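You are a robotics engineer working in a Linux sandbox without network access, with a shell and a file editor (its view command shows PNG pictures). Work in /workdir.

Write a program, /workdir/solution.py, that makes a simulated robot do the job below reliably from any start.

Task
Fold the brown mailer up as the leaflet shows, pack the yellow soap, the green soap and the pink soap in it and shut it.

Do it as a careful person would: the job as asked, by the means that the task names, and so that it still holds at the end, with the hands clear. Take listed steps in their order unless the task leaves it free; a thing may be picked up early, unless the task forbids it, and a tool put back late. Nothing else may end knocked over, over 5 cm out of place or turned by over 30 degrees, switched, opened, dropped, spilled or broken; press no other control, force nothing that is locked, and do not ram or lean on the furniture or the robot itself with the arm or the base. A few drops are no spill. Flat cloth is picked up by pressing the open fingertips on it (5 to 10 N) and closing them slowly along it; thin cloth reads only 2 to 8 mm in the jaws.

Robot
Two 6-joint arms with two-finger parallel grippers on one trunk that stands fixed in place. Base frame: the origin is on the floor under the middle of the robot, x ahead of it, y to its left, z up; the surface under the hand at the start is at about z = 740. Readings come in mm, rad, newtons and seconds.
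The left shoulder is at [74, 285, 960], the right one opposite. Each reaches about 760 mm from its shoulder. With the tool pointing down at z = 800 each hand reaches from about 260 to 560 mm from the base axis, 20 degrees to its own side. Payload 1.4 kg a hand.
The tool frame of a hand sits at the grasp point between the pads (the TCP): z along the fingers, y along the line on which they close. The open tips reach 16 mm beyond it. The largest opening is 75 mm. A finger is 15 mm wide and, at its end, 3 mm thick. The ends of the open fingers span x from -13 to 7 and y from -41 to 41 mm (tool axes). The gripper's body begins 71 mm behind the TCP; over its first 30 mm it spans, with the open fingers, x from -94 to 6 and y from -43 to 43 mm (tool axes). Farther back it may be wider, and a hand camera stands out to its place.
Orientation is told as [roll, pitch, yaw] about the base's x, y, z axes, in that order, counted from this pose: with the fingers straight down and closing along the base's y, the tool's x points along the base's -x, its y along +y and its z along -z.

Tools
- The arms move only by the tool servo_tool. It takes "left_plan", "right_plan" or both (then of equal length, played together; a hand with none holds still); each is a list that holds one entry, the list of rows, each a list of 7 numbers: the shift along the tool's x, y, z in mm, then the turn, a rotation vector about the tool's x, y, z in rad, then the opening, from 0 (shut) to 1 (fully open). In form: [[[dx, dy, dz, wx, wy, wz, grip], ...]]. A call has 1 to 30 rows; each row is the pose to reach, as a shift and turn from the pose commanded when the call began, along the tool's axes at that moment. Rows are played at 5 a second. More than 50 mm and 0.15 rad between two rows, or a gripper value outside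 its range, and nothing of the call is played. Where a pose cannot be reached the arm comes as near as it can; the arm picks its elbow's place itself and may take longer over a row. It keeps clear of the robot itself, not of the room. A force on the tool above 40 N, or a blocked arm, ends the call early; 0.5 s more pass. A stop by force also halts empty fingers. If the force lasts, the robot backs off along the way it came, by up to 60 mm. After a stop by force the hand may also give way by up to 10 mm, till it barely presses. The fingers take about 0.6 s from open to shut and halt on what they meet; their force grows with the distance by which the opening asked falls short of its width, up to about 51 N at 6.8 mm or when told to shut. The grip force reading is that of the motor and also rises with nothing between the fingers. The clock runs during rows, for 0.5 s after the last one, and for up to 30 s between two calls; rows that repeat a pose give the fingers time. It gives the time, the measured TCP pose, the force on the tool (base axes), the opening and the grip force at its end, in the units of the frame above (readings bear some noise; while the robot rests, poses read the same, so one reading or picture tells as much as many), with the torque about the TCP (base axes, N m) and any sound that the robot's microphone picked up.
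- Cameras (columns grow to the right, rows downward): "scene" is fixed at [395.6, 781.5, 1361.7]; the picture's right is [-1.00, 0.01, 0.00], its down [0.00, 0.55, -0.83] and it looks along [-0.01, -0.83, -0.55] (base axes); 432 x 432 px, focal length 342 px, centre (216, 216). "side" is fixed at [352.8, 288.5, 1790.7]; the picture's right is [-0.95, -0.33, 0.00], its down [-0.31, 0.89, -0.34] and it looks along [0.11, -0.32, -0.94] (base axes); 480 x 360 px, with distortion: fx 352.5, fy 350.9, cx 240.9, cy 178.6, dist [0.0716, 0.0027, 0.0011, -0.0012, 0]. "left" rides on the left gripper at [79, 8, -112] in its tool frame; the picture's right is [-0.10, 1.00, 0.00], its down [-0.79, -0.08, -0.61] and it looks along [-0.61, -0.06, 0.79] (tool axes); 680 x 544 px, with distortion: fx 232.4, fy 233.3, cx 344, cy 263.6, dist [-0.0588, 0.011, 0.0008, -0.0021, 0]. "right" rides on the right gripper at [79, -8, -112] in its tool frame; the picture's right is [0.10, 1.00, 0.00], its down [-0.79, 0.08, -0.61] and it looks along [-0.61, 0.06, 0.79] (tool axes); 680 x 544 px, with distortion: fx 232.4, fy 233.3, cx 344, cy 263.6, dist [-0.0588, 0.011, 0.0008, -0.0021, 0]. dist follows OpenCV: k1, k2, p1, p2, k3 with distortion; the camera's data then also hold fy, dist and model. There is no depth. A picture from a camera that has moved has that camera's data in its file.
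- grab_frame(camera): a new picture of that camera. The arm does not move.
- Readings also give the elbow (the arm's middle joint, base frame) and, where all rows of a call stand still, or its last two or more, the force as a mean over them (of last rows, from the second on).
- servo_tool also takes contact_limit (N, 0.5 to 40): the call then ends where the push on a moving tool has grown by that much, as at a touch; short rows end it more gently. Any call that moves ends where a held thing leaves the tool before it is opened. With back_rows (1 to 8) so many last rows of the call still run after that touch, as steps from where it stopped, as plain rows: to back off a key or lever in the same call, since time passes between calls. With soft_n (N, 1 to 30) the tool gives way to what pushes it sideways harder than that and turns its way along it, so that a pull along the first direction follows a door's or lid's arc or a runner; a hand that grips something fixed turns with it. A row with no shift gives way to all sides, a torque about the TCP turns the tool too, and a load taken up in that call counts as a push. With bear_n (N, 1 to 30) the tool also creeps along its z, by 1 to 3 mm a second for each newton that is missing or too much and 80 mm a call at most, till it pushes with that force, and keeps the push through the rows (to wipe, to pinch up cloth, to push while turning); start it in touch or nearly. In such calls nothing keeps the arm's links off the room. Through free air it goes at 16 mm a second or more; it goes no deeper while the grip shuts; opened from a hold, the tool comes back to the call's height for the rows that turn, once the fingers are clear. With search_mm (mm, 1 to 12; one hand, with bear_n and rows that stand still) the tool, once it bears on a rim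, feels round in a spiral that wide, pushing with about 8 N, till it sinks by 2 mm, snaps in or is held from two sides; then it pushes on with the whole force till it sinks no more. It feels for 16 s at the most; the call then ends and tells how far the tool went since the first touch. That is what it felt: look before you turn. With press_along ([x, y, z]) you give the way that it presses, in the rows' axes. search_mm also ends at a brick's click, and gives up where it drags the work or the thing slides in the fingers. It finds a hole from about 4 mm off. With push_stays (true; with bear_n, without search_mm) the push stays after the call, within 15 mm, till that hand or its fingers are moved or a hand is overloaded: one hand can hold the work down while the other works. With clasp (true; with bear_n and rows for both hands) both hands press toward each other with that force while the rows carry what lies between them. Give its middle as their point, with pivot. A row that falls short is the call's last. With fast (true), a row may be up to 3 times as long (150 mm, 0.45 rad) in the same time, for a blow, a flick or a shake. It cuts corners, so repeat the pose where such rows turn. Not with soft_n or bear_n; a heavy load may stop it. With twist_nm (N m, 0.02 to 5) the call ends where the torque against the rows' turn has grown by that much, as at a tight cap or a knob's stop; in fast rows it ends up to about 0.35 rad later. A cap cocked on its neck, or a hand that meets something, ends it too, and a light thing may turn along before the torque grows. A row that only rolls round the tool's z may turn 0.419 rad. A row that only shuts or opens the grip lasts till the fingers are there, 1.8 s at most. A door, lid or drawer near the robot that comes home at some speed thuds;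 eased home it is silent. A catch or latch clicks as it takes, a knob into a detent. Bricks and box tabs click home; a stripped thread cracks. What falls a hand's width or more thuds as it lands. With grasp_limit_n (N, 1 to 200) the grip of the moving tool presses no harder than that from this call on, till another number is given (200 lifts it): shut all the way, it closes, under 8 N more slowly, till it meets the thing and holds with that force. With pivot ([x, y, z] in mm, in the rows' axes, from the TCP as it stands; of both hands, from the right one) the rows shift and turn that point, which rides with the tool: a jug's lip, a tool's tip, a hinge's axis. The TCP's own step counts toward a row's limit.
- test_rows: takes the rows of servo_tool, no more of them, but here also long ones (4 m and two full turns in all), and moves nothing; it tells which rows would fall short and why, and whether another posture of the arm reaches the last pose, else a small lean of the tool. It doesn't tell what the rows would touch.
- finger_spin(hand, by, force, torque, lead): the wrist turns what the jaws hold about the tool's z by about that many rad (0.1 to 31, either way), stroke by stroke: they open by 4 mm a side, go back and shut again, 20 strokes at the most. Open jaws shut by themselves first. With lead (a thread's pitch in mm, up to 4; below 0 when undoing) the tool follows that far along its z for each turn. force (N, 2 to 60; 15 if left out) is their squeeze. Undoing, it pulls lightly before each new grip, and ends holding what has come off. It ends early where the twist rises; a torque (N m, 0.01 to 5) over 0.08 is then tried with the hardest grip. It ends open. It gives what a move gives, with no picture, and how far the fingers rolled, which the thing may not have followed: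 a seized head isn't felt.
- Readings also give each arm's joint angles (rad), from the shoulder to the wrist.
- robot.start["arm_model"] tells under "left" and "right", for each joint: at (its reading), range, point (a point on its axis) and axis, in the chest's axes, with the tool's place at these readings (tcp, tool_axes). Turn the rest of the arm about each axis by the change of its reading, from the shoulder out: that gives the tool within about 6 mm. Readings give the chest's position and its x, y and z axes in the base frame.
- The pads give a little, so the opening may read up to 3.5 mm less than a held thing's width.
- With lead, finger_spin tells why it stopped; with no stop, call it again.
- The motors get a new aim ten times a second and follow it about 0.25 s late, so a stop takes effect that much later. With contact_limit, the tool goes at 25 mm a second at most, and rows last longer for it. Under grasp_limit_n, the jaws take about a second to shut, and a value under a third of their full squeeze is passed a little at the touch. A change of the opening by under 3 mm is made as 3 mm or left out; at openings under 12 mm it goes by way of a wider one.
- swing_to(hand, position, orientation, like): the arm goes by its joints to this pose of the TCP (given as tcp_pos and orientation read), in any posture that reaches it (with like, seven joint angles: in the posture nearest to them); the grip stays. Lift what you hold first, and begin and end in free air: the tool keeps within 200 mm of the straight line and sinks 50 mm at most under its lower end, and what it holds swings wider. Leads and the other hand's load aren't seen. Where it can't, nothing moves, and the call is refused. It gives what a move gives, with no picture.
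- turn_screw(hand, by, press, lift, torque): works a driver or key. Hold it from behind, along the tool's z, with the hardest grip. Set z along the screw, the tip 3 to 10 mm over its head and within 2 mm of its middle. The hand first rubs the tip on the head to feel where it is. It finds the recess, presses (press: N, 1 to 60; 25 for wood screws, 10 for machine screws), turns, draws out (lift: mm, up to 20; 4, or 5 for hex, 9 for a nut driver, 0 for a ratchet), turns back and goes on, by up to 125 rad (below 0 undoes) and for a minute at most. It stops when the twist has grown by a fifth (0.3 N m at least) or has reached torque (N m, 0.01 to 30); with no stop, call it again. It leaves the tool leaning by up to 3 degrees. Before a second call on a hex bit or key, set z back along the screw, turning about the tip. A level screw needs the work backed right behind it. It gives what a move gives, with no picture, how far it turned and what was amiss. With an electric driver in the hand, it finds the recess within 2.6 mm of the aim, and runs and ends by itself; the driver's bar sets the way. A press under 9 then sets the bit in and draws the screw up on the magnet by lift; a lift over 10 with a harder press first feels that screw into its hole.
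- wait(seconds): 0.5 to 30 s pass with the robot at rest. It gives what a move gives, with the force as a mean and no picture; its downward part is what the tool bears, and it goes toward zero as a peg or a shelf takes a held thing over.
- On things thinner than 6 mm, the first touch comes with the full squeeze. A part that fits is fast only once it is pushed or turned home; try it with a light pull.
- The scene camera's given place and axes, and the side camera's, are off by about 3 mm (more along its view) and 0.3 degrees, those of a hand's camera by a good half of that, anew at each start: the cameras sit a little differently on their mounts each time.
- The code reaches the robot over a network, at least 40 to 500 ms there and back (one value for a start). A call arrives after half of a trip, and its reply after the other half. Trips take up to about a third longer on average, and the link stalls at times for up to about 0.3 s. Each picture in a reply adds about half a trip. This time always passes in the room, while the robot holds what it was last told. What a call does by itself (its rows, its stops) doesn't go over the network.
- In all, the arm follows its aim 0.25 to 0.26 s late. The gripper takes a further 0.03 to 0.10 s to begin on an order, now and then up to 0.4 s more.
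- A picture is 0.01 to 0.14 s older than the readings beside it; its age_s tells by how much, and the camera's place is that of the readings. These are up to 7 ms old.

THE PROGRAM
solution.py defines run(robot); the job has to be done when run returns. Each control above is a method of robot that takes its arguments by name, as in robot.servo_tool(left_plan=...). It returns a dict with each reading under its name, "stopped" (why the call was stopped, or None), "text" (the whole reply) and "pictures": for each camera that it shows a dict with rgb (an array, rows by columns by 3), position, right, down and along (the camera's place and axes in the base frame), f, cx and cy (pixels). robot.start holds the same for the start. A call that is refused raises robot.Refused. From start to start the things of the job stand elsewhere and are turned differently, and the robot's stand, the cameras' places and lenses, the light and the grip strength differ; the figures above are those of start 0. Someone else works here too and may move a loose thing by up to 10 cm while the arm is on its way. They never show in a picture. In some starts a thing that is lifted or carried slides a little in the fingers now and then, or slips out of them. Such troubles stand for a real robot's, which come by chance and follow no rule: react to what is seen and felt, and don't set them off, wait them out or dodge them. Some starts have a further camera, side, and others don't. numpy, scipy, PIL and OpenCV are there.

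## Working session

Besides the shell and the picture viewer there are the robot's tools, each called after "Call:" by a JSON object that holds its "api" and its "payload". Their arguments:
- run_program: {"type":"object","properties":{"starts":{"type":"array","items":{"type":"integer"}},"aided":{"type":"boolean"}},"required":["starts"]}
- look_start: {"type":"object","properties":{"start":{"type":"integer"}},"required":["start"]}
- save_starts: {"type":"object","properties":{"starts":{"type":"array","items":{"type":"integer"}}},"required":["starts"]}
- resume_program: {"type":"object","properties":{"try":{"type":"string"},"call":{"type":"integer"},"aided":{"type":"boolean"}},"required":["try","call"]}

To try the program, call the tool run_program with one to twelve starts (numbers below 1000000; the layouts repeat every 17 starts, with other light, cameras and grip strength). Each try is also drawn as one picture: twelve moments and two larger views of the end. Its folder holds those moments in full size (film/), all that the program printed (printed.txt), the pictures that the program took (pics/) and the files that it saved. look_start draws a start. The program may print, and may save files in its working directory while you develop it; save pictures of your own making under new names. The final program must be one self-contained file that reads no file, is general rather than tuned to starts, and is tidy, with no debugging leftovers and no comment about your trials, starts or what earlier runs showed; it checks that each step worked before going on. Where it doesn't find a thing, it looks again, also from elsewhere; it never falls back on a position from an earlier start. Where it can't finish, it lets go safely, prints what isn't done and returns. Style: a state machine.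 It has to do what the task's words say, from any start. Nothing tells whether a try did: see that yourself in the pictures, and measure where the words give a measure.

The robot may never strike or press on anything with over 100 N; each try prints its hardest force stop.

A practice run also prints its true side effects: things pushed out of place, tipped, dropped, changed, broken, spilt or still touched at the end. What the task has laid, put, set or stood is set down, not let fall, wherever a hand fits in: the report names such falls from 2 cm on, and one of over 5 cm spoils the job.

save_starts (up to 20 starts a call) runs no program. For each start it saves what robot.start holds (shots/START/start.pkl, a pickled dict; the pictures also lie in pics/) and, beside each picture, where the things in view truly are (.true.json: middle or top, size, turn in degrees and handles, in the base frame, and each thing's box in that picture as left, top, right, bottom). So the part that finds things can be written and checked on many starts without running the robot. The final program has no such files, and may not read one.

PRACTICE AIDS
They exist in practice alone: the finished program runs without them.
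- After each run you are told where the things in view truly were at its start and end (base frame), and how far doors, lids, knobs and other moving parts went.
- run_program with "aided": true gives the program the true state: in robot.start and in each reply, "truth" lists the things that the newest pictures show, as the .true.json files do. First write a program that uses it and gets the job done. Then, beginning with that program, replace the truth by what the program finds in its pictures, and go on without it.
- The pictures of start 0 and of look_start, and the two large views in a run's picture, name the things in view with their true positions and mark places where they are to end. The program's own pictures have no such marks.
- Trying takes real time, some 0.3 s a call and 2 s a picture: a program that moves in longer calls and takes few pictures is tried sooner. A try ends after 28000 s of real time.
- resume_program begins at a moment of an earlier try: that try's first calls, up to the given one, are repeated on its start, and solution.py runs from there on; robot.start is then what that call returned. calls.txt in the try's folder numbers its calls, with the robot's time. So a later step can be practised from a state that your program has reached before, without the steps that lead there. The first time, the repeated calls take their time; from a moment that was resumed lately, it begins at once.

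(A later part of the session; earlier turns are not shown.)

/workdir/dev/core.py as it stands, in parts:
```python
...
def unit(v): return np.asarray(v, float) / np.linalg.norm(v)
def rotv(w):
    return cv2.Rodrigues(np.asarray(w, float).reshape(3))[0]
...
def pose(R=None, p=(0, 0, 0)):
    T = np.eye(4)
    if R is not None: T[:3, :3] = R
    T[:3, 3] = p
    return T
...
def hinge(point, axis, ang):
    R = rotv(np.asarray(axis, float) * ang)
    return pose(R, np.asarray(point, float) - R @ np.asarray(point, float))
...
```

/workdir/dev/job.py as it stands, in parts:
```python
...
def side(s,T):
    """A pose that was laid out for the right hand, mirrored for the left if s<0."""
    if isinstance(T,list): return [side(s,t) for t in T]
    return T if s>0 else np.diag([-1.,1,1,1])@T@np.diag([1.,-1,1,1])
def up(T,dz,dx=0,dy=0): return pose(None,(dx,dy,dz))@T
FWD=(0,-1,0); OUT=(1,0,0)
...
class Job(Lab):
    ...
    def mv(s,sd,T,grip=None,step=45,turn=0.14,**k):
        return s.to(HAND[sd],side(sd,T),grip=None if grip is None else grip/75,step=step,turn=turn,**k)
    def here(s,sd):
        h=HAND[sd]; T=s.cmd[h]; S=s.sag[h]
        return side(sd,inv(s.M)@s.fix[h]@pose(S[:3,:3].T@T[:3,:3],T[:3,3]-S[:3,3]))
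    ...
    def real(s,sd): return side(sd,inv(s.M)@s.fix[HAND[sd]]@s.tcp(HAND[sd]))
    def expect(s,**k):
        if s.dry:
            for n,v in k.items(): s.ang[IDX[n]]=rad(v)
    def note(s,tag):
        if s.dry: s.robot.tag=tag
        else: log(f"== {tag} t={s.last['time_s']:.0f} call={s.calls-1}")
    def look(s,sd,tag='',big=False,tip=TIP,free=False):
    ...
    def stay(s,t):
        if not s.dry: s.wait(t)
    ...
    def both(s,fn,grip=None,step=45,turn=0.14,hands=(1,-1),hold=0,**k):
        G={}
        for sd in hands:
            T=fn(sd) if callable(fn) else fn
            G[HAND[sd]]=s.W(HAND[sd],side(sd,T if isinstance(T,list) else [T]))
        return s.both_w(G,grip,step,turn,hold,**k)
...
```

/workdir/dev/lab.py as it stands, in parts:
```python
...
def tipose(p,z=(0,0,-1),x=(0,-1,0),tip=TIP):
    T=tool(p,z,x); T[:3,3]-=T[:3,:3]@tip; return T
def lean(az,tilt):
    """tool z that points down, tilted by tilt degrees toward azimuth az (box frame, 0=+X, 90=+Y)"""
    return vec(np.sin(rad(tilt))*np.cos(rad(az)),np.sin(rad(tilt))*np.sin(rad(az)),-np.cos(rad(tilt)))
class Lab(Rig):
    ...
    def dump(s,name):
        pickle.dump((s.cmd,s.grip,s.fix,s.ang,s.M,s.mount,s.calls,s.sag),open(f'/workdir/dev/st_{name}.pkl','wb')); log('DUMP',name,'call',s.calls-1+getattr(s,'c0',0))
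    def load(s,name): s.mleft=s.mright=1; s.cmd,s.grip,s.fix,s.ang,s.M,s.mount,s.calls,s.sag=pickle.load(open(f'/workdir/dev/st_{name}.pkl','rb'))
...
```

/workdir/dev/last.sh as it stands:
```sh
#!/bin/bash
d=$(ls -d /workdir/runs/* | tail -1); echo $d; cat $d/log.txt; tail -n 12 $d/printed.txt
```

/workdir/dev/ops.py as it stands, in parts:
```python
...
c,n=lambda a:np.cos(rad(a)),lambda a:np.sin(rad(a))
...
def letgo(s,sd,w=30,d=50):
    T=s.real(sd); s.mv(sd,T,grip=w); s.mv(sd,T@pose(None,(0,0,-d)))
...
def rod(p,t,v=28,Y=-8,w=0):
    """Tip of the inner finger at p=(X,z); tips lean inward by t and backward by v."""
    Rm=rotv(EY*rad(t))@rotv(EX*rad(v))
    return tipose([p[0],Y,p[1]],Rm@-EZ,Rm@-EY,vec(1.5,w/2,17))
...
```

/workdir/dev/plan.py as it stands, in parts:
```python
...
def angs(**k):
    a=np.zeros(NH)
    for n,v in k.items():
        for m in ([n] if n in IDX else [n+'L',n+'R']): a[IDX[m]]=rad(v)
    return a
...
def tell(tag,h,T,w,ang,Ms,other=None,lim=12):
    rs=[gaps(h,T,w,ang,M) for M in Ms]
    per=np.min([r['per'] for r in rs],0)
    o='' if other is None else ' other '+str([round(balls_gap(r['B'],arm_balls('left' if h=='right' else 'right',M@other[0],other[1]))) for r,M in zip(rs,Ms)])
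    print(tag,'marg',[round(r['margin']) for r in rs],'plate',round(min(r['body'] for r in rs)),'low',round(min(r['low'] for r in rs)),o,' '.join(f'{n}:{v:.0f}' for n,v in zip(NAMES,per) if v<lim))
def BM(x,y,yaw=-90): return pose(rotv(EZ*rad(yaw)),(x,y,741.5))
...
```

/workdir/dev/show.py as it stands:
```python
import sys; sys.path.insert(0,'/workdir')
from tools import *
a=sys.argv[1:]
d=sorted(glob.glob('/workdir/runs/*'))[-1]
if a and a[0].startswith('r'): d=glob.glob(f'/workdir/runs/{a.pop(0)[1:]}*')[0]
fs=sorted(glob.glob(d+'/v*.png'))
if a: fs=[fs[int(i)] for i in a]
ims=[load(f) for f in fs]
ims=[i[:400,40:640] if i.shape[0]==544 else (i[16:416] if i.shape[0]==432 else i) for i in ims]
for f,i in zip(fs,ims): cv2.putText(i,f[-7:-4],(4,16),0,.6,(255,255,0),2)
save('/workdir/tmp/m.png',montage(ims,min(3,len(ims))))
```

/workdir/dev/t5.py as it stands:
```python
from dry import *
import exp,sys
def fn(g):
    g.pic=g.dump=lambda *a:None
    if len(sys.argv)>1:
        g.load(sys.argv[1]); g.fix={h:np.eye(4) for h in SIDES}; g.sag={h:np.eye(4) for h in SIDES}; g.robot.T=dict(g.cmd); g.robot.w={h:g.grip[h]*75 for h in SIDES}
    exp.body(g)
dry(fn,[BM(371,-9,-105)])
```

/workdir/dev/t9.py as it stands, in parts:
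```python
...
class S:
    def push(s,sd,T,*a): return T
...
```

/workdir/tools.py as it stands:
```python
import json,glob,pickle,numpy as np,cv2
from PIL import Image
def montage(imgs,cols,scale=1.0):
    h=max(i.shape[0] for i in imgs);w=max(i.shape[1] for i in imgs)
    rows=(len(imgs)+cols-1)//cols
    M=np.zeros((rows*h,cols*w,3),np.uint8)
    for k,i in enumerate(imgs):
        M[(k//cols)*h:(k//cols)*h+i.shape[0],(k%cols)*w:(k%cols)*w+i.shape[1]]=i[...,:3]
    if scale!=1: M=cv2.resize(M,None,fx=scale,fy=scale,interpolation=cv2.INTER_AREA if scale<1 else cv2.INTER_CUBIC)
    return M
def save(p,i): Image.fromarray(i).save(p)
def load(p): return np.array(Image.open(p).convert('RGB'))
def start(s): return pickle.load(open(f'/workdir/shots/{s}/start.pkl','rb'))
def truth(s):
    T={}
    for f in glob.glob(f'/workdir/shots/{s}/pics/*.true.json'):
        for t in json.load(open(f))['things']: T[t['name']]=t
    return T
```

```bash
cd /workdir; dev/last.sh
```

```text
/workdir/runs/062_start0
   > heard: click
v00 clicked r [97.2 -6.5  7.4] F [ 2.  -4.3 14.5] w9 hit0.57 d 0.6 box(414,0,741,-88) front=88 back=91 fearL=95 bearL=92 outerL=1 fearR=90 outerR=90 topR=81 innerR=99
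v01 holds r [97.4 -6.4  7.5] F [-0.3 -2.1  1.2] w8 hit0.56 d 1.5 box(414,0,742,-88) front=88 back=91 fearL=95 bearL=92 outerL=1 fearR=90 outerR=90 topR=81 innerR=99
v02 let go l [ 86.3 -17.1  70.1] F [ 1.9  2.2 -1.6] w34 hit0.68 d 5.3 sag [-2.7  5.3  0.2] box(414,0,742,-88) front=88 back=90 fearL=95 bearL=91 outerL=1 fearR=90 outerR=90 topR=81 innerR=99
DUMP j call 215
== rollL t=274 call=216
v03 beside l [254.4 -15.9  42.5] F [-0.8 -0.4  1. ] w0 hit0.51 d 4.7 sag [ 5.5 -1.6 -1.3] box(414,0,742,-88) front=88 back=90 lid=-2 outerL=1 fearR=90 bearR=90 outerR=90 topR=81 innerR=99
v06 down r [97.7 -5.5  5.2] F [ 2.4 -1.9  2.5] w8 hit0.29 d 4.3 box(411,5,747,-87) tilt=3 front=88 back=90 bearL=91 outerL=15 topL=8 innerL=8 fearR=90 outerR=90 topR=81 innerR=99
v07 under l [198.8   0.7   4.5] F [-1.2 -0.8  1.2] w0 hit0.38 d 9.4 box(411,5,746,-87) tilt=3 front=88 back=90 fearL=95 bearL=91 outerL=15 topL=9 innerL=8 fearR=90 outerR=90 topR=81 innerR=99
v08 60 l [166.4  -2.4  84.6] F [-1.8 -0.2 -2.7] w60 hit0.32 d 3.2 sag [1.1 0.6 1.7] box(410,4,745,-87) tilt=2 front=88 fearL=95 outerL=68 topL=6 innerL=5 fearR=90 bearR=90 outerR=90 topR=81 innerR=99
v09 80 l [115.   -5.9  92.6] F [-4.  -2.5  0.9] w67 hit0.46 d 5.8 box(410,3,744,-87) tilt=1 fearL=95 bearL=91 outerL=90 topL=17 innerL=13 fearR=90 bearR=90 outerR=90 topR=81 innerR=99
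v10 flat l [84.3 -5.8 64.3] F [-2.3 -0.6  3.3] w60 hit0.46 d 4.2 sag [ 1.4 -2.5  0.6] box(410,1,742,-87) tilt=1 front=88 fearL=95 bearL=91 outerL=90 topL=66 innerL=12 fearR=89 bearR=89 outerR=90 topR=81 innerR=100
v11 half l [77.1 -2.3 37.6] F [-3.6 -1.7  4.5] w46 hit0.38 d 3.9 box(411,-2,742,-87) tilt=1 front=88 fearL=95 bearL=91 outerL=90 topL=99 innerL=22 fearR=90 bearR=90 outerR=90 topR=81 innerR=99
v12 down l [85.6 -4.8 23.7] F [-3.7 -0.8  2.7] w31 hit0.44 d 3.7 box(411,-3,742,-87) front=88 back=89 fearL=94 bearL=91 wingL=-1 outerL=90 topL=99 innerL=55 fearR=90 outerR=90 topR=81 innerR=99
   > stopped in row 2 (left hand): the force on the tool changed by as much as was asked; the commanded pose now lies on the row's line, as far along as the tool got
v13 nearly l [93.1 -3.2 24.7] F [-3.6 -1.2  2.4] w15 hit0.49 d 1.4 box(411,-4,741,-87) front=88 back=89 fearL=93 bearL=91 wingL=-1 outerL=90 topL=72 innerL=99 fearR=90 outerR=90 topR=81 innerR=99
v14 squeezed l [95.3 -2.6 19.8] F [-1.6 -1.9 11.2] w13 hit0.53 d 1.2 box(411,-4,741,-87) front=88 back=89 fearL=90 bearL=89 wingL=-1 outerL=90 topL=71 innerL=104 fearR=90 outerR=90 topR=81 innerR=99
v15 clicked l [94.2 -1.6 10.3] F [-1.4 -1.5 10.6] w13 hit0.47 d 1.4 box(411,-4,741,-87) front=88 back=89 fearL=90 bearL=90 wingL=-1 outerL=90 topL=70 innerL=106 fearR=90 outerR=90 topR=81 innerR=99
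v16 holds l [96.1 -2.4 10.6] F [3.7 4.4 0.5] w8 hit0.43 d 2.3 box(411,-4,742,-87) front=88 back=88 fearL=90 bearL=90 wingL=-1 outerL=90 topL=69 innerL=111 fearR=90 outerR=90 topR=81 innerR=99
DUMP k call 243
```

```bash
cd /workdir; cat dev/plan.py
```

```text
from lab import *
import functools
def _grid():
    g=np.stack(np.meshgrid(np.arange(-240,240,3.),np.arange(-120,276,3.)),-1).reshape(-1,2); g=np.c_[g,np.zeros(len(g))]
    k=panel_at(g); ok=k!=255
    return np.vstack([g[ok],RIM_P]),np.r_[k[ok],RIM_PANEL]
GP,GK=_grid()
@functools.lru_cache(200)
def planes(w): return [np.unique(ConvexHull(p).equations.round(4),axis=0) for p in hand_parts(w)[:-1]+[np.array([(a,b,c) for a in (-20,75) for b in (-7,7) for c in (-126,-112)],float)]]
def angs(**k):
    a=np.zeros(NH)
    for n,v in k.items():
        for m in ([n] if n in IDX else [n+'L',n+'R']): a[IDX[m]]=rad(v)
    return a
def card_points(ang):
    F=frames(np.eye(4),ang); G=F[GK]
    return np.einsum('nij,nj->ni',G[:,:3,:3],GP)+G[:,:3,3]
def gaps(h,T,w,ang,M,tipfree=0):
    """clearance per panel of hand+arm at box-frame pose T; table; plate; joint margin"""
    P=card_points(ang); Q=apply(inv(T),P); w=round(w)
    d=np.min([(Q@e[:,:3].T+e[:,3]).max(1) for e in planes(w)[(1 if tipfree else 0):4]+planes(w)[(5 if tipfree else 4):]],0)
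    B=arm_balls(h,M@T,w); q,m=arm_ik(h,M@T)
    low=min(apply(T,p)[:,2].min() for i,p in enumerate(hand_parts(w)[:-1]) if i not in (0,4))+1.5
    if B is not None:
        b=B[[1,15,16,17,18,19,20,21]].copy(); b[:,:3]=apply(inv(M),b[:,:3])
        d=np.minimum(d,(np.linalg.norm(P[:,None]-b[:,:3],axis=2)-b[:,3]).min(1))
        low=min(low,(b[:,2]-b[:,3]).min()+1.5)
    per=np.full(NH,999.); np.minimum.at(per,GK,d-1.5)
    return dict(per=per,low=low,body=body_gap(B),margin=deg(m),B=B,q=q)
def tell(tag,h,T,w,ang,Ms,other=None,lim=12):
    rs=[gaps(h,T,w,ang,M) for M in Ms]
    per=np.min([r['per'] for r in rs],0)
    o='' if other is None else ' other '+str([round(balls_gap(r['B'],arm_balls('left' if h=='right' else 'right',M@other[0],other[1]))) for r,M in zip(rs,Ms)])
    print(tag,'marg',[round(r['margin']) for r in rs],'plate',round(min(r['body'] for r in rs)),'low',round(min(r['low'] for r in rs)),o,' '.join(f'{n}:{v:.0f}' for n,v in zip(NAMES,per) if v<lim))
def BM(x,y,yaw=-90): return pose(rotv(EZ*rad(yaw)),(x,y,741.5))
def draw(ang,hands,eye=(250,-450,420),at=(0,0,60),f=800,size=(520,420),M=None):
    eye=vec(*eye); al=unit(vec(*at)-eye); r=unit(np.cross(al,EZ)); c=Cam(dict(position=eye,right=r,down=np.cross(al,r),along=al,f=f,cx=size[0]/2,cy=size[1]/2))
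    img=np.full((size[1],size[0],3),(90,130,170),np.uint8); zb=np.full(img.shape[:2],1e9)
    uu,vv=np.meshgrid(np.arange(size[0]),np.arange(size[1])); D=np.stack([(uu-c.c[0])/f,(vv-c.c[1])/f,np.ones(uu.shape)],-1)@c.R.T
    def poly(P,col):
        n=np.cross(P[1]-P[0],P[2]-P[0]); 
        if np.linalg.norm(n)<1e-6: return
        n=unit(n); m=np.zeros(zb.shape,np.uint8); cv2.fillPoly(m,[c.project(P).round().astype(np.int32)],1); k=m>0
        z=((P[0]-eye)@n)/(D[k]@n+1e-9); ok=z<zb[k]; idx=tuple(a[ok] for a in np.nonzero(k))
        zb[idx]=z[ok]; img[idx]=np.array(col)*(0.55+0.45*abs(n@unit((.3,-.5,.8))))
    for G,p in zip(frames(np.eye(4),ang),POLY): poly(apply(G,p),(235,185,130))
    for T,w in hands:
        for p in hand_parts(w):
            for s in ConvexHull(p).simplices: poly(apply(T,p[s]),(110,110,115))
    return img
def show(ims,cols=3):
    import sys; sys.path.insert(0,'/workdir'); import tools; tools.save('/workdir/tmp/m.png',tools.montage(ims,min(cols,len(ims))))
```

```bash
cd /workdir/dev; cat >> ops.py <<'E'
def lidf(phi,back=90): return hinge((0,51.5,0),EX,rad(back-90))@pose(rotv(EX*rad(phi)),(0,51.5,63.3))
def tuckgrip(phi,tau,k,x=45,l=22,back=0):
    z=-vec(n(k),0,c(k))
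    return lidf(phi)@pose(rotv(EX*rad(tau)),(0,0,99.3))@tipose(vec(x,0,l)-back*z,z,(c(k),0,-n(k)))
def corner(phi,w,l=32,m=35,r=58,out=15,rel=0,off=0):
    """Both fingertips round a wing's hinge: pose and opening."""
    a=vec(86.5+l*c(w)+1.5*n(w),-l*n(w)+1.5*c(w)+off,r); b=vec(86.5-m,1.5+off,r)
    y=unit(b-a); z=vec(-n(out),-n(rel),-c(out)); z=unit(z-(z@y)*y*0); x=unit(np.cross(y,z))
    T=tipose((a+b)/2,z,x,vec(6.5,0,16))
    return lidf(phi)@T,np.linalg.norm((b-a)-((b-a)@z)*z)
E
cat > t11.py <<'E'
from plan import *
from ops import *
Ms=[BM(411,0),BM(390,0),BM(411,40),BM(411,-40)]
H=side(-1,rod((90,12),0,w=10))
box=dict(front=90,back=90,fear=90,bear=90,outer=90,top=90,inner=90)
for k in (0,30,50,70):
    for phi,tau in ((0,0),(0,40),(-5,80),(-10,110),(-15,135),(-15,150)):
        tell(f'k{k} {phi} {tau}','right',tuckgrip(phi,tau,k),3,angs(lid=phi,tuck=tau,**box),Ms,(H,8),lim=8)
print()
for phi,w in ((0,0),(0,50),(0,100),(30,100),(55,100)):
    T,o=corner(phi,w); print(o,end=' ')
    tell(f'{phi} {w}','right',T,o,angs(lid=phi,tuck=80,wing=w,**box),Ms,(side(-1,T),o),lim=8)
E
python3 t11.py
```

```text
k0 0 0 marg [-57, -57, -57, -6] plate -999 low 216  other [-999, -999, -999, 11] tuck:-0
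k0 0 40 marg [58, 58, 53, 61] plate 193 low 198  other [-18, -20, -13, -23] tuck:-0
k0 -5 80 marg [36, 33, 33, 39] plate 67 low 150  other [-12, -13, -9, -15] tuck:-0
k0 -10 110 marg [-21, -25, -16, -26] plate 18 low 51  other [-9, -9, -9, -9] tuck:-0
k0 -15 135 marg [-46, -50, -40, -50] plate 57 low -47  other [-9, -9, -9, -9] front:-10 tuck:-0
k0 -15 150 marg [-51, -55, -44, -56] plate 72 low -101  other [-7, -7, -7, -7] base:-17 front:-31 lid:5 tuck:-0 fearR:-8 outerR:-7 topR:3 innerR:-7
k30 0 0 marg [24, 28, 23, 24] plate 262 low 209  other [60, 59, 62, 58] tuck:-0
k30 0 40 marg [53, 49, 59, 48] plate 188 low 193  other [38, 36, 43, 33] tuck:-0
k30 -5 80 marg [21, 20, 25, 18] plate 47 low 146  other [44, 42, 50, 39] tuck:-0
k30 -10 110 marg [-28, -32, -22, -34] plate 7 low 62  other [51, 51, 51, 51] tuck:-0
k30 -15 135 marg [-47, -50, -41, -52] plate 62 low -27  other [46, 46, 46, 46] front:-14 lid:7 tuck:-0 fearR:-2 outerR:-2 topR:-3 innerR:-4
k30 -15 150 marg [-52, -56, -47, -57] plate 95 low -82  other [50, 50, 50, 50] base:-17 front:-30 back:7 lid:4 tuck:-0 fearR:-23 bearR:-8 outerR:-25 topR:-11 innerR:-24
k50 0 0 marg [42, 42, 44, 38] plate 265 low 186  other [79, 78, 83, 76] tuck:-0
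k50 0 40 marg [44, 40, 48, 41] plate 175 low 181  other [72, 70, 78, 68] tuck:-0
k50 -5 80 marg [13, 10, 16, 11] plate 49 low 141  other [77, 75, 82, 72] tuck:-0
k50 -10 110 marg [-28, -32, -22, -33] plate 25 low 70  other [86, 85, 88, 82] tuck:-0
k50 -15 135 marg [-44, -48, -38, -49] plate 68 low -8  other [84, 84, 84, 84] front:-5 lid:6 tuck:-0 fearR:-1 outerR:-5 topR:-7 innerR:-8
k50 -15 150 marg [-50, -53, -44, -55] plate 112 low -58  other [88, 88, 88, 88] base:6 front:-6 lid:4 tuck:-0 fearR:-11 bearR:-11 wingR:1 outerR:-14 topR:-11 innerR:-11
k70 0 0 marg [22, 22, 25, 20] plate 254 low 130  other [83, 82, 87, 80] tuck:-0
k70 0 40 marg [31, 32, 37, 26] plate 156 low 138  other [79, 78, 84, 75] tuck:-0
k70 -5 80 marg [10, 7, 11, 11] plate 72 low 134  other [84, 82, 88, 80] tuck:-0
k70 -10 110 marg [-19, -23, -15, -23] plate 65 low 79  other [91, 90, 94, 88] tuck:-0
k70 -15 135 marg [-33, -37, -27, -38] plate 92 low 18  other [96, 96, 96, 96] lid:6 tuck:-0 fearR:0 wingR:1 outerR:-2 topR:-2 innerR:-0
k70 -15 150 marg [-40, -44, -33, -46] plate 125 low -21  other [97, 97, 97, 97] lid:2 tuck:-0 fearR:-5 bearR:-1 wingR:-6 outerR:-8 topR:-10 innerR:-9

64.71703036136758 0 0 marg [20, 25, 17, 21] plate 216 low 140  other [70, 70, 70, 70] lid:-0 tuck:2 wingR:-0
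60.240609480071335 0 50 marg [26, 29, 24, 26] plate 212 low 138  other [93, 93, 93, 93] lid:-0 tuck:1 wingR:-1
44.71253677911144 0 100 marg [30, 33, 28, 30] plate 227 low 139  other [54, 54, 54, 54] lid:-0 tuck:1 wingR:-0
44.71253677911144 30 100 marg [48, 46, 43, 49] plate 117 low 115  other [54, 54, 54, 54] lid:-0 tuck:1 wingR:-0
44.71253677911144 55 100 marg [25, 21, 31, 21] plate 66 low 80  other [54, 54, 54, 54] lid:-0 tuck:1 wingR:-0 topR:5 innerR:5
```

```bash
cd /workdir/dev; cat >> ops.py <<'E'
def lidgrip(phi,k=62,x=72,r=52,back=0):
    z=-vec(n(k),0,c(k))
    return lidf(phi)@tipose(vec(x,0,r)-back*z,z,(c(k),0,-n(k)))
def ridge(p,w,k=30,t=0,x=10,phi=0,F=None):
    """Front fingertip at p=(forward, up) from the lid's hinge, the other one w behind it."""
    Rm=rotv(EX*rad(t))@rotv(EY*rad(k))
    return lidf(phi)@tipose(vec(x,-p[0],p[1]),Rm@-EZ,Rm@EX,vec(5,-w/2,17))
def tuckfold(s,sd=1,to=0):
    s.note('tuckfold')
    s.mv(-sd,[lidgrip(0,back=90),lidgrip(0,back=62)],grip=36); s.look(-sd,'beside',True,free=True)
    s.mv(-sd,lidgrip(0),step=20); s.mv(-sd,lidgrip(0),grip=0); s.look(-sd,'lid held')
    s.mv(sd,[ridge((20,185),70),ridge((-18,180),70)],grip=70); s.look(sd,'above',True,free=True)
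    P=lambda a,l,f=0: s.push(sd,ridge((l*n(a)-2*c(a),99.3+l*c(a)+2*n(a)),70),f*vec(0,-c(a),-n(a)))
    s.mv(sd,[ridge((-16,145),70),P(0,44)]+[P(a,44,a/20) for a in (15,30,45,60,75,90)],step=14); s.expect(tuck=90); s.look(sd,'90')
    s.mv(sd,[P(a,44,5) for a in (100,112,125)],step=14); s.expect(tuck=125); s.look(sd,'125')
    s.mv(sd,[ridge((w-3,62),w) for w in (60,50,40)],grip=40,step=14); s.expect(tuck=130); s.look(sd,'straddle')
    s.both([ridge((w-1.5,62),w) for w in (30,20,12)],grip=[30,20,12],hands=(sd,)); s.expect(tuck=165); s.look(sd,'pinched'); s.stay(4)
    s.both([ridge((35,66),45),ridge((55,80),70),ridge((55,125),70)],grip=[45,70,70],hands=(sd,)); s.expect(tuck=97); s.look(sd,'off',free=True); s.pic('scene')
E
cat > exp.py <<'E'
from ops import *
def body(s):
    s.expect(outerL=90,topL=90,innerL=90)
    T=s.here(-1); s.mv(-1,[T,T,T,T,up(T,-7)],step=4,grip=0,grasp_limit_n=8,hold=1); s.look(-1,'clicked')
    s.mv(-1,s.real(-1),grip=26,grasp_limit_n=200); s.mv(-1,[rod((85,85),0,w=26),rod((170,130),20,10)]); s.look(-1,'off',free=True)
    s.mv(1,s.real(1),grip=26); s.mv(1,[rod((85,85),0,w=26),rod((150,150),20,10)]); s.look(1,'off',free=True); s.pic('scene'); s.dump('l')
    tuckfold(s); s.dump('m')
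def run(robot):
    s=Job(robot); s.load('k'); body(s)
E
python3 t5.py k
```

```text
1  l fearL:-8 bearL:-5 outerL:-10 topL:-10 innerL:-5
2  l fearL:2 outerL:1 topL:1 innerL:1
4  r fearR:3 outerR:2 topR:1 innerR:1
8 tuckfold l lid:-2 wingL:-9
9 tuckfold r marg:[7]
11 tuckfold r tuck:-2
13 tuckfold r lid:2 tuck:-3
time 25.400000000000002 calls 14
```

Call:
{"api": "resume_program", "payload": {"try": "062_start0", "call": 243, "aided": true}}

```text
start 0: the program ran to its end; ended at 337 s after 28 calls; force stops 0; side effects: order box lid is still touched; order box flap is still touched; order box left dust is still touched; picture: runs/063_start0/film.png
truly, at the start (base frame, mm): brown mailer middle [371.0, -9.0, 741.0], turned -105.0 degrees; yellow soap middle [337.0, 270.0, 748.0], turned -115.0 degrees; brown mailer inside top [375.0, -10.0, 743.0], turned -105.0 degrees; green soap middle [333.0, -352.0, 748.0], turned -125.0 degrees; pink soap middle [510.0, -338.0, 748.0], turned -106.0 degrees; brown mailer right inner wall middle [320.0, -201.0, 741.0], turned to -0.0 degrees (shut 90.0, open 0.0); brown mailer right wall top middle [329.0, -168.0, 741.0], turned to -0.0 degrees (shut 90.0, open 0.0); brown mailer right outer wall middle [338.0, -134.0, 741.0], turned to -0.0 degrees (shut 90.0, open 0.0); brown mailer right back ear middle [420.0, -143.0, 741.0], turned to 0.0 degrees (shut 90.0, open 0.0); brown mailer front wall middle [291.0, 12.0, 741.0], turned to 0.0 degrees (shut 90.0, open 0.0); brown mailer right front ear middle [262.0, -102.0, 741.0], turned to -0.0 degrees (shut 90.0, open 0.0); brown mailer left front ear middle [322.0, 126.0, 741.0], turned to -0.0 degrees (shut 90.0, open 0.0); brown mailer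 right lid wing middle [502.0, -157.0, 741.0], turned to 0.0 degrees (shut 90.0, open 0.0); brown mailer left outer wall middle [404.0, 117.0, 741.0], turned to -0.0 degrees (shut 90.0, open 0.0); brown mailer back wall middle [452.0, -30.0, 741.0], turned to -0.0 degrees (shut 90.0, open 0.0); brown mailer left wall top middle [413.0, 151.0, 741.0], turned to -0.0 degrees (shut 90.0, open 0.0)
truly, at the end (base frame, mm): brown mailer middle [375.0, -18.0, 756.0], turned -92.0 degrees; yellow soap middle [336.0, 271.0, 748.0], turned -115.0 degrees; brown mailer inside top [379.0, -18.0, 758.0], turned -92.0 degrees; green soap middle [333.0, -352.0, 748.0], turned -125.0 degrees; pink soap middle [510.0, -338.0, 748.0], turned -106.0 degrees; brown mailer left lid wing middle [437.0, 97.0, 860.0], turned to 0.8 degrees (shut 90.0, open 0.0); brown mailer tuck flap middle [432.0, -8.0, 944.0], turned to 11.9 degrees (shut 90.0, open 0.0); brown mailer lid middle [433.0, -13.0, 867.0], turned to -1.2 degrees (shut 90.0, open 0.0); brown mailer left wall top middle [381.0, 81.0, 814.0], turned to 77.3 degrees (shut 90.0, open 0.0); brown mailer left back ear middle [409.0, 78.0, 779.0], turned to 89.5 degrees (shut 90.0, open 0.0); brown mailer left inner wall middle [380.0, 76.0, 784.0], turned to 101.8 degrees (shut 90.0, open 0.0); brown mailer left outer wall middle [380.0, 82.0, 781.0], turned to 89.7 degrees (shut 90.0, open 0.0); brown mailer right lid wing middle [429.0, -122.0, 874.0], turned to -0.1 degrees (shut 90.0, open 0.0); brown mailer back wall middle [428.0, -18.0, 786.0], turned to 89.5 degrees (shut 90.0, open 0.0); brown mailer left front ear middle [350.0, 80.0, 782.0], turned to 89.5 degrees (shut 90.0, open 0.0); brown mailer right wall top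 middle [374.0, -109.0, 826.0], turned to 80.9 degrees (shut 90.0, open 0.0)
truly, parts that move: brown mailer right inner wall turns from 90 (shut) to 0 (open) degrees: -0 at the start, -0 to 110.9 on the way, 98.4 at the end; brown mailer right wall top turns from 90 (shut) to 0 (open) degrees: -0 at the start, -0 to 81.4 on the way, 80.9 at the end; brown mailer right outer wall turns from 90 (shut) to 0 (open) degrees: -0 at the start, -0 to 90.3 on the way, 89.6 at the end; brown mailer right back ear turns from 90 (shut) to 0 (open) degrees: 0 at the start, 0 to 89.5 on the way, 89.4 at the end; brown mailer front wall turns from 90 (shut) to 0 (open) degrees: 0 at the start, 0 to 88.4 on the way, 88.4 at the end; brown mailer right front ear turns from 90 (shut) to 0 (open) degrees: -0 at the start, -0 to 89.8 on the way, 89.4 at the end; brown mailer left front ear turns from 90 (shut) to 0 (open) degrees: -0 at the start, -0 to 95.4 on the way, 89.5 at the end; brown mailer right lid wing turns from 90 (shut) to 0 (open) degrees: 0 at the start, -0.1 to 0 on the way, -0.1 at the end
```

```bash
cd /workdir; dev/last.sh; python3 dev/show.py
```

```text
/workdir/runs/063_start0
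v00 clicked l [96.5 -4.3  9.9] F [-3.7 -1.2 11.8] w9 hit0.48 d 2.2 box(410,-4,742,-87) front=88 back=88 fearL=90 bearL=90 wingL=-1 outerL=90 topL=71 innerL=109 fearR=90 outerR=90 topR=81 innerR=99
v01 off l [173.8   0.1 126.2] F [-1.5 -3.4 -0.6] w26 hit0.35 d 6.7 sag [-6.3 -2.   3.3] box(411,-3,742,-87) front=88 back=88 wingL=-1 outerL=90 topL=76 fearR=90 bearR=90 outerR=90 topR=81 innerR=99
v02 off r [156.3   0.7 147.5] F [-0.1 -4.5 -0.1] w26 hit0.44 d 11.2 sag [-8.3  1.  -5.8] box(414,-5,741,-84) fearL=90 bearL=90 wingL=-1 outerL=90 topL=76 innerL=103 bearR=89 outerR=90 topR=81 innerR=98
DUMP l call 252
== tuckfold t=311 call=252
v04 beside l [127.   51.3 139.1] F [ 0.4 -0.5  1.3] w36 hit0.64 d 11.7 sag [ 3.5 -0.9  2.1] box(414,-5,741,-84) lid=-1 bearL=90 wingL=-1 outerL=90 topL=76 innerL=103 outerR=90 topR=81 innerR=98
v05 lid held l [ 68.8  52.5 117.5] F [-0.7 -2.   1.2] w2 hit0.42 d 2.3 box(411,-4,742,-85) back=88 fearL=90 bearL=90 wingL=-1 outerL=90 topL=76 innerL=103 topR=81
v06 above r [ -3.6  31.3 238.3] F [ 1.3 -3.  -2. ] w70 hit0.72 d 7.9 sag [-5.8 -5.6 -7.2] box(411,-4,742,-85) front=88 back=88 fearL=90 bearL=90 wingL=-1 outerL=90 topL=77 innerL=102
v07 90 r [  3.3  26.1 190.9] F [ 8.3  0.7 24. ] w71 hit0.18 d 3.5 box(411,-4,741,-85) front=88 back=88 tuck=-19 fearL=90 bearL=90 wingL=-1 outerL=90 topL=77 innerL=102
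v08 125 r [ 16.4  21.3 143.8] F [-1.1  1.1  6.1] w70 hit0.61 d 12.1 box(405,-5,742,-87) back=89 tuck=6 fearL=90 bearL=90 wingL=-1 outerL=90 topL=77 innerL=102 topR=81
v09 straddle r [ 16.3  34.3 142.5] F [ 5.5 -0.4 22.4] w41 hit0.68 d 4.8 box(401,-5,743,-89) tilt=1 back=90 lid=1 tuck=9 fearL=90 bearL=90 wingL=-1 outerL=90 topL=77 innerL=102 topR=81
v10 pinched r [ 17.8  52.9 138.5] F [ 4.6 -1.  24.9] w12 hit0.57 d 3.8 box(400,-5,748,-87) tilt=7 back=90 lid=7 tuck=4 fearL=90 bearL=90 wingL=-1 outerL=90 topL=77 innerL=102 topR=81
v11 off r [  1.7  19.3 165.5] F [ 0.2 10.5 -5.3] w71 hit0.64 d 9.7 sag [-38.3  -2.5   0.8] box(375,-18,756,-92) tilt=4 back=90 lid=-1 tuck=12 fearL=90 bearL=90 wingL=1 outerL=90 topL=77 innerL=102 topR=81
DUMP m call 271
```

```bash
cd /workdir/dev; python3 - <<'E'
p='ops.py'; t=open(p).read()
t=t.replace("vec(5,-w/2,17))\ndef tuckfold","vec(5,w/2,17))\ndef tuckfold")
open(p,'w').write(t)
E
cat > exp.py <<'E'
from ops import *
def body(s):
    s.expect(outerL=90,topL=90,innerL=90)
    T=s.here(-1); s.mv(-1,[T,T,T,T,up(T,-14)],step=3,grip=0,grasp_limit_n=8,hold=1); s.look(-1,'clicked')
    s.mv(-1,s.real(-1),grip=26,grasp_limit_n=200); s.mv(-1,[rod((85,85),0,w=26),rod((170,130),20,10)]); s.look(-1,'off',free=True)
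    s.mv(1,s.real(1),grip=26); s.mv(1,[rod((85,85),0,w=26),rod((150,150),20,10)]); s.look(1,'off',free=True); s.pic('scene'); s.dump('l')
    tuckfold(s); s.dump('m')
def run(robot):
    s=Job(robot); s.load('k'); body(s)
E
python3 t5.py k
```

```text
1  l fearL:-8 bearL:-7 outerL:-10 topL:-10 innerL:-5
2  l fearL:-2 outerL:-4 topL:-4 innerL:-4
4  r fearR:3 outerR:2 topR:1 innerR:1
8 tuckfold l lid:-2 wingL:-9
9 tuckfold r marg:[-57] plate:[-999] other:[-999]
10 tuckfold r marg:[-57] plate:[-999] other:[-999] tuck:2
11 tuckfold r tuck:-4
12 tuckfold r lid:-6 tuck:-5
13 tuckfold r lid:-6 tuck:-6
14 tuckfold r lid:1 tuck:1
time 26.200000000000003 calls 14
```

```bash
cd /workdir/dev; python3 - <<'E'
p='ops.py'; t=open(p).read()
i=t.index("    s.mv(sd,[ridge((20,185),70)")
t=t[:i]+'''    s.mv(sd,[ridge((30,185),0,t=20),ridge((-25,175),0,t=20)],grip=0); s.look(sd,'above',True,free=True)
    P=lambda a,l,w,t,f=0: s.push(sd,ridge((l*n(a)-2*c(a),99.3+l*c(a)+2*n(a)),w,t=t),f*vec(0,-c(a),-n(a)))
    path=[(-25,49,0,20),(-10,44,0,20),(10,44,0,20),(30,44,0,15),(45,44,10,10),(60,44,35,5),(75,44,60,0),(90,44,66,0)]
    s.both([P(*p,p[0]/20) for p in path],grip=[p[2] for p in path],hands=(sd,),step=14); s.expect(tuck=90); s.look(sd,'90')
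    s.mv(sd,[P(a,44,66,0,5) for a in (100,112,125)],step=14); s.expect(tuck=125); s.look(sd,'125')
    s.both([ridge((w-5,r),w) for w,r in ((50,68),(38,62))],grip=[50,38],hands=(sd,),step=14); s.expect(tuck=135); s.look(sd,'straddle')
    s.both([ridge((w-1.5,62),w) for w in (30,20,12)],grip=[30,20,12],hands=(sd,)); s.expect(tuck=165); s.look(sd,'pinched'); s.stay(4)
    s.both([ridge((35,66),45),ridge((58,80),70),ridge((58,125),70)],grip=[45,70,70],hands=(sd,)); s.expect(tuck=97); s.look(sd,'off',free=True); s.pic('scene')
'''
open(p,'w').write(t)
E
python3 t5.py k
```

```text
1  l fearL:-8 bearL:-7 outerL:-10 topL:-10 innerL:-5
2  l fearL:-2 outerL:-4 topL:-4 innerL:-4
4  r fearR:3 outerR:2 topR:1 innerR:1
8 tuckfold l lid:-2 wingL:-9
10 tuckfold r tuck:2
11 tuckfold r tuck:-4
12 tuckfold r lid:-4 tuck:-3
13 tuckfold r lid:-6 tuck:-6
14 tuckfold r lid:1 tuck:1
time 26.600000000000005 calls 14
```

Call:
{"api": "resume_program", "payload": {"try": "062_start0", "call": 243, "aided": true}}

```text
start 0: the program ran to its end; ended at 337 s after 28 calls; force stops 0; side effects: order box lid is still touched; order box flap is still touched; order box left dust is still touched; picture: runs/064_start0/film.png
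truly, at the start (base frame, mm): brown mailer middle [371.0, -9.0, 741.0], turned -105.0 degrees; yellow soap middle [337.0, 270.0, 748.0], turned -115.0 degrees; brown mailer inside top [375.0, -10.0, 743.0], turned -105.0 degrees; green soap middle [333.0, -352.0, 748.0], turned -125.0 degrees; pink soap middle [510.0, -338.0, 748.0], turned -106.0 degrees; brown mailer right inner wall middle [320.0, -201.0, 741.0], turned to -0.0 degrees (shut 90.0, open 0.0); brown mailer right wall top middle [329.0, -168.0, 741.0], turned to -0.0 degrees (shut 90.0, open 0.0); brown mailer right outer wall middle [338.0, -134.0, 741.0], turned to -0.0 degrees (shut 90.0, open 0.0); brown mailer right back ear middle [420.0, -143.0, 741.0], turned to 0.0 degrees (shut 90.0, open 0.0); brown mailer front wall middle [291.0, 12.0, 741.0], turned to 0.0 degrees (shut 90.0, open 0.0); brown mailer right front ear middle [262.0, -102.0, 741.0], turned to -0.0 degrees (shut 90.0, open 0.0); brown mailer left front ear middle [322.0, 126.0, 741.0], turned to -0.0 degrees (shut 90.0, open 0.0); brown mailer right lid wing middle [502.0, -157.0, 741.0], turned to 0.0 degrees (shut 90.0, open 0.0); brown mailer left outer wall middle [404.0, 117.0, 741.0], turned to -0.0 degrees (shut 90.0, open 0.0); brown mailer back wall middle [452.0, -30.0, 741.0], turned to -0.0 degrees (shut 90.0, open 0.0); brown mailer left wall top middle [413.0, 151.0, 741.0], turned to -0.0 degrees (shut 90.0, open 0.0)
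truly, at the end (base frame, mm): brown mailer middle [382.0, -9.0, 750.0], turned -92.0 degrees; yellow soap middle [336.0, 271.0, 748.0], turned -115.0 degrees; brown mailer inside top [386.0, -10.0, 751.0], turned -92.0 degrees; green soap middle [333.0, -352.0, 748.0], turned -125.0 degrees; pink soap middle [510.0, -338.0, 748.0], turned -106.0 degrees; brown mailer left lid wing middle [445.0, 100.0, 857.0], turned to 2.3 degrees (shut 90.0, open 0.0); brown mailer tuck flap middle [433.0, -9.0, 934.0], turned to 30.8 degrees (shut 90.0, open 0.0); brown mailer left wall top middle [390.0, 86.0, 812.0], turned to 80.3 degrees (shut 90.0, open 0.0); brown mailer lid middle [441.0, -10.0, 859.0], turned to -1.9 degrees (shut 90.0, open 0.0); brown mailer left inner wall middle [388.0, 82.0, 782.0], turned to 99.0 degrees (shut 90.0, open 0.0); brown mailer left outer wall middle [388.0, 89.0, 780.0], turned to 89.6 degrees (shut 90.0, open 0.0); brown mailer back wall middle [435.0, -11.0, 778.0], turned to 90.6 degrees (shut 90.0, open 0.0); brown mailer right lid wing middle [437.0, -120.0, 861.0], turned to -0.1 degrees (shut 90.0, open 0.0); brown mailer front wall middle [332.0, -7.0, 785.0], turned to 89.5 degrees (shut 90.0, open 0.0); brown mailer right wall top middle [382.0, -104.0, 815.0], turned to 81.1 degrees (shut 90.0, open 0.0); brown mailer right inner wall middle [380.0, -100.0, 785.0], turned to 98.2 degrees (shut 90.0, open 0.0)
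truly, parts that move: brown mailer right inner wall turns from 90 (shut) to 0 (open) degrees: -0 at the start, -0 to 99.2 on the way, 98.2 at the end; brown mailer right wall top turns from 90 (shut) to 0 (open) degrees: -0 at the start, -0 to 81.3 on the way, 81.1 at the end; brown mailer right outer wall turns from 90 (shut) to 0 (open) degrees: -0 at the start, -0 to 90.3 on the way, 89.6 at the end; brown mailer right back ear turns from 90 (shut) to 0 (open) degrees: 0 at the start, 0 to 89.5 on the way, 89.5 at the end; brown mailer front wall turns from 90 (shut) to 0 (open) degrees: 0 at the start, 0 to 89.5 on the way, 89.5 at the end; brown mailer right front ear turns from 90 (shut) to 0 (open) degrees: -0 at the start, -0 to 89.8 on the way, 89.5 at the end; brown mailer left front ear turns from 90 (shut) to 0 (open) degrees: -0 at the start, -0 to 89.5 on the way, 89.5 at the end; brown mailer right lid wing turns from 90 (shut) to 0 (open) degrees: 0 at the start, -0.1 to 0 on the way, -0.1 at the end
```

```bash
cd /workdir; dev/last.sh; python3 dev/show.py 3 5 7 8 10 12
```

```text
/workdir/runs/064_start0
   > heard: click
v00 clicked l [96.8 -4.3  6.4] F [-5.9 -6.7 21.9] w9 hit0.49 d 2.6 box(410,-4,742,-87) front=88 back=88 fearL=90 bearL=90 outerL=90 topL=80 innerL=100 fearR=90 outerR=90 topR=81 innerR=99
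v01 off l [173.5   0.7 126.5] F [-1.1 -3.5 -0.6] w26 hit0.39 d 6.0 sag [-6.9 -1.5  2.4] box(411,-4,742,-87) front=88 back=89 wingL=-1 outerL=90 topL=80 fearR=90 bearR=90 outerR=90 topR=81 innerR=99
v02 off r [156.5   0.1 146.9] F [-0.1 -4.1  0.1] w26 hit0.45 d 10.8 sag [-12.4   1.4  -5.3] box(418,-7,741,-83) bearL=90 wingL=-1 outerL=90 topL=80 innerL=99 fearR=90 bearR=90 outerR=90 topR=81 innerR=98
DUMP l call 252
== tuckfold t=311 call=252
v04 beside l [127.8  46.  142.4] F [ 0.5 -0.4  1.3] w36 hit0.66 d 4.7 sag [ 3.  -1.   1.4] box(418,-7,741,-83) lid=-1 bearL=90 wingL=-1 outerL=90 topL=80 innerL=99 outerR=90 topR=81 innerR=98
v05 lid held l [ 65.2  51.1 114.1] F [-1.  -4.3  0.8] w2 hit0.42 d 3.9 box(414,-5,743,-85) tilt=2 back=89 lid=-1 bearL=90 wingL=-1 outerL=90 topL=80 innerL=99 outerR=90 topR=81
v06 above r [ -2.8  63.  235.5] F [ 1.9 -4.4 -1.8] w0 hit0.73 d 9.6 sag [-3.4 -1.5 -9.3] box(414,-5,743,-86) tilt=2 front=89 back=89 lid=-1 fearL=90 bearL=90 wingL=-1 outerL=90 topL=80 innerL=99
v07 90 r [  4.1  79.  177. ] F [-0.5  8.1 10.1] w66 hit0.48 d 4.9 box(408,-6,742,-88) front=89 back=89 lid=-2 tuck=27 wingL=-1 outerL=90 topL=80 innerL=99 outerR=90 topR=81 innerR=98
v08 125 r [  4.9  90.8 153.9] F [ 2.   2.5 10.8] w65 hit0.51 d 4.8 box(407,-5,741,-88) front=89 back=90 lid=-3 tuck=30 wingL=-1 outerL=90 topL=80 innerL=99 outerR=90 topR=81 innerR=98
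v09 straddle r [  1.1  83.9 145.1] F [ 3.7  5.8 14.6] w36 hit0.65 d 7.1 box(407,-5,741,-89) front=89 back=91 lid=-4 tuck=35 wingL=-1 outerL=90 topL=80 innerL=99 outerR=90 topR=81 innerR=98
v10 pinched r [  0.1  78.3 134.7] F [1.9 1.5 8.6] w11 hit0.69 d 1.5 box(406,-5,742,-89) front=89 back=91 lid=-4 tuck=33 outerL=90 topL=80 innerL=99 outerR=90 topR=81 innerR=98
v11 off r [ -7.7  91.9 187.2] F [-1.   9.9 -1.5] w69 hit0.58 d 7.8 sag [-44.6  -8.5  -8.7] box(382,-9,750,-92) tilt=4 front=90 back=91 lid=-2 tuck=31 wingL=2 outerL=90 topL=80 innerL=99 outerR=90 topR=81 innerR=98
DUMP m call 271
```

View /workdir/tmp/m.png

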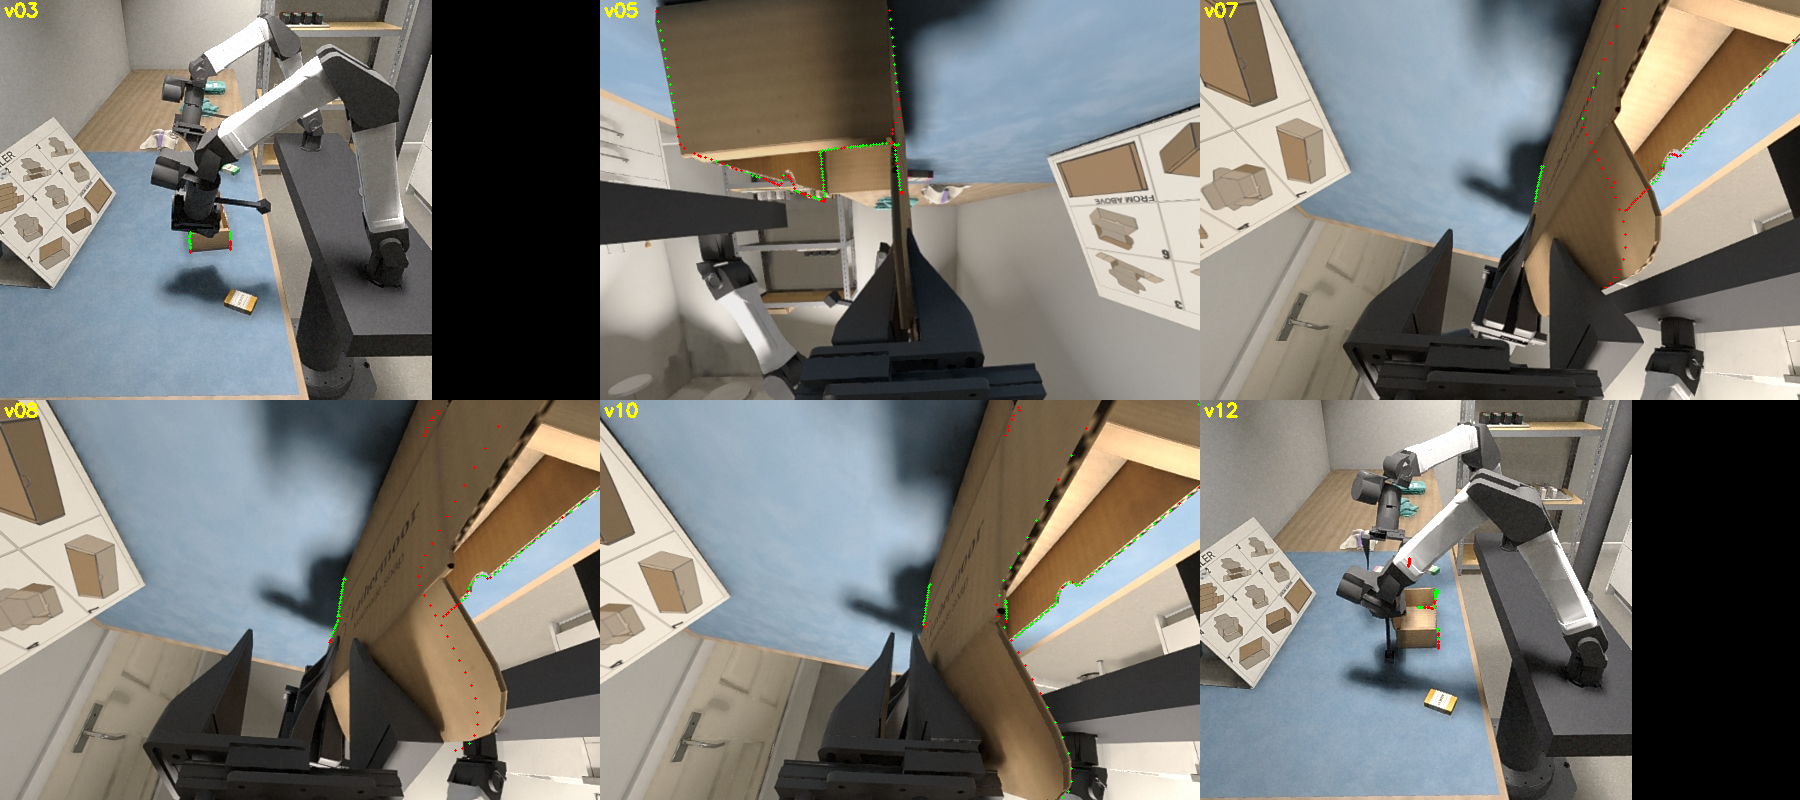

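```bash
cd /workdir/dev; python3 - <<'E'
p='ops.py'; t=open(p).read()
i=t.index("def tuckfold")
t=t[:i]+'''def tuckfold(s,sd=1,phi=38):
    s.note('tuckfold')
    s.mv(-sd,[lidgrip(0,back=90),lidgrip(0,back=62)],grip=36); s.look(-sd,'beside',True,free=True)
    s.mv(-sd,lidgrip(0),step=20); s.mv(-sd,lidgrip(0),grip=0)
    s.mv(-sd,[up(lidgrip(a),-2) for a in np.linspace(0,phi,6)]); s.expect(lid=phi); s.look(-sd,'lid held')
    R=lambda p,w,t: ridge(p,w,k=20,t=t,phi=phi)
    s.mv(sd,[up(R((-25,146),60,-phi),30,60),R((-25,146),60,-phi)],grip=60); s.look(sd,'above',True,free=True)
    def P(a,t,f,l=46,w=66):
        return s.push(sd,R((l*n(a)-2*c(a),99.3+l*c(a)+2*n(a)),w,t),f*vec(0,-c(a+phi),-n(a+phi)))
    s.mv(sd,[P(a,-phi,2+a/20) for a in (-10,5,20,35,50,65)],grip=66,step=14); s.expect(tuck=65); s.look(sd,'65')
    s.mv(sd,[P(a,t,7) for a,t in ((80,-33),(95,-27),(110,-20))],step=14); s.expect(tuck=110); s.look(sd,'110')
    s.both([R((w-4,r),w,t) for w,r,t in ((52,74,-12),(40,66,-5))],grip=[52,40],hands=(sd,),step=14); s.expect(tuck=130); s.look(sd,'straddle')
    s.both([R((w-1.5,62),w,0) for w in (30,20,12)],grip=[30,20,12],hands=(sd,)); s.expect(tuck=165); s.look(sd,'pinched'); s.stay(4)
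    s.both([R((35,66),45,-5),R((55,85),70,-15),R((55,130),70,-25)],grip=[45,70,70],hands=(sd,)); s.expect(tuck=97); s.look(sd,'off',free=True); s.pic('scene')
    s.mv(sd,tipose([150,20,200],lean(180,25),FWD))
    s.mv(-sd,[up(lidgrip(a),-1) for a in np.linspace(phi,-12,7)]); s.expect(lid=-12); s.look(-sd,'back')
    s.mv(-sd,lidgrip(0)); s.expect(lid=0); letgo(s,-sd,30,85); s.look(-sd,'off',free=True)
'''
open(p,'w').write(t)
E
cat > exp.py <<'E'
from ops import *
def body(s):
    tuckfold(s); s.dump('m')
def run(robot):
    s=Job(robot); s.load('l'); body(s)
E
python3 t5.py l
```

```text
3 tuckfold l lid:-2 wingL:-8
4 tuckfold l lid:-2 wingL:-8
7 tuckfold r tuck:-6
8 tuckfold r lid:2 tuck:2
9 tuckfold r lid:-3 tuck:-1
11 tuckfold r marg:[5]
12 tuckfold l lid:-2 wingL:-10
13 tuckfold l lid:2 wingL:-9
14 tuckfold l tuck:3
time 28.300000000000004 calls 15
```

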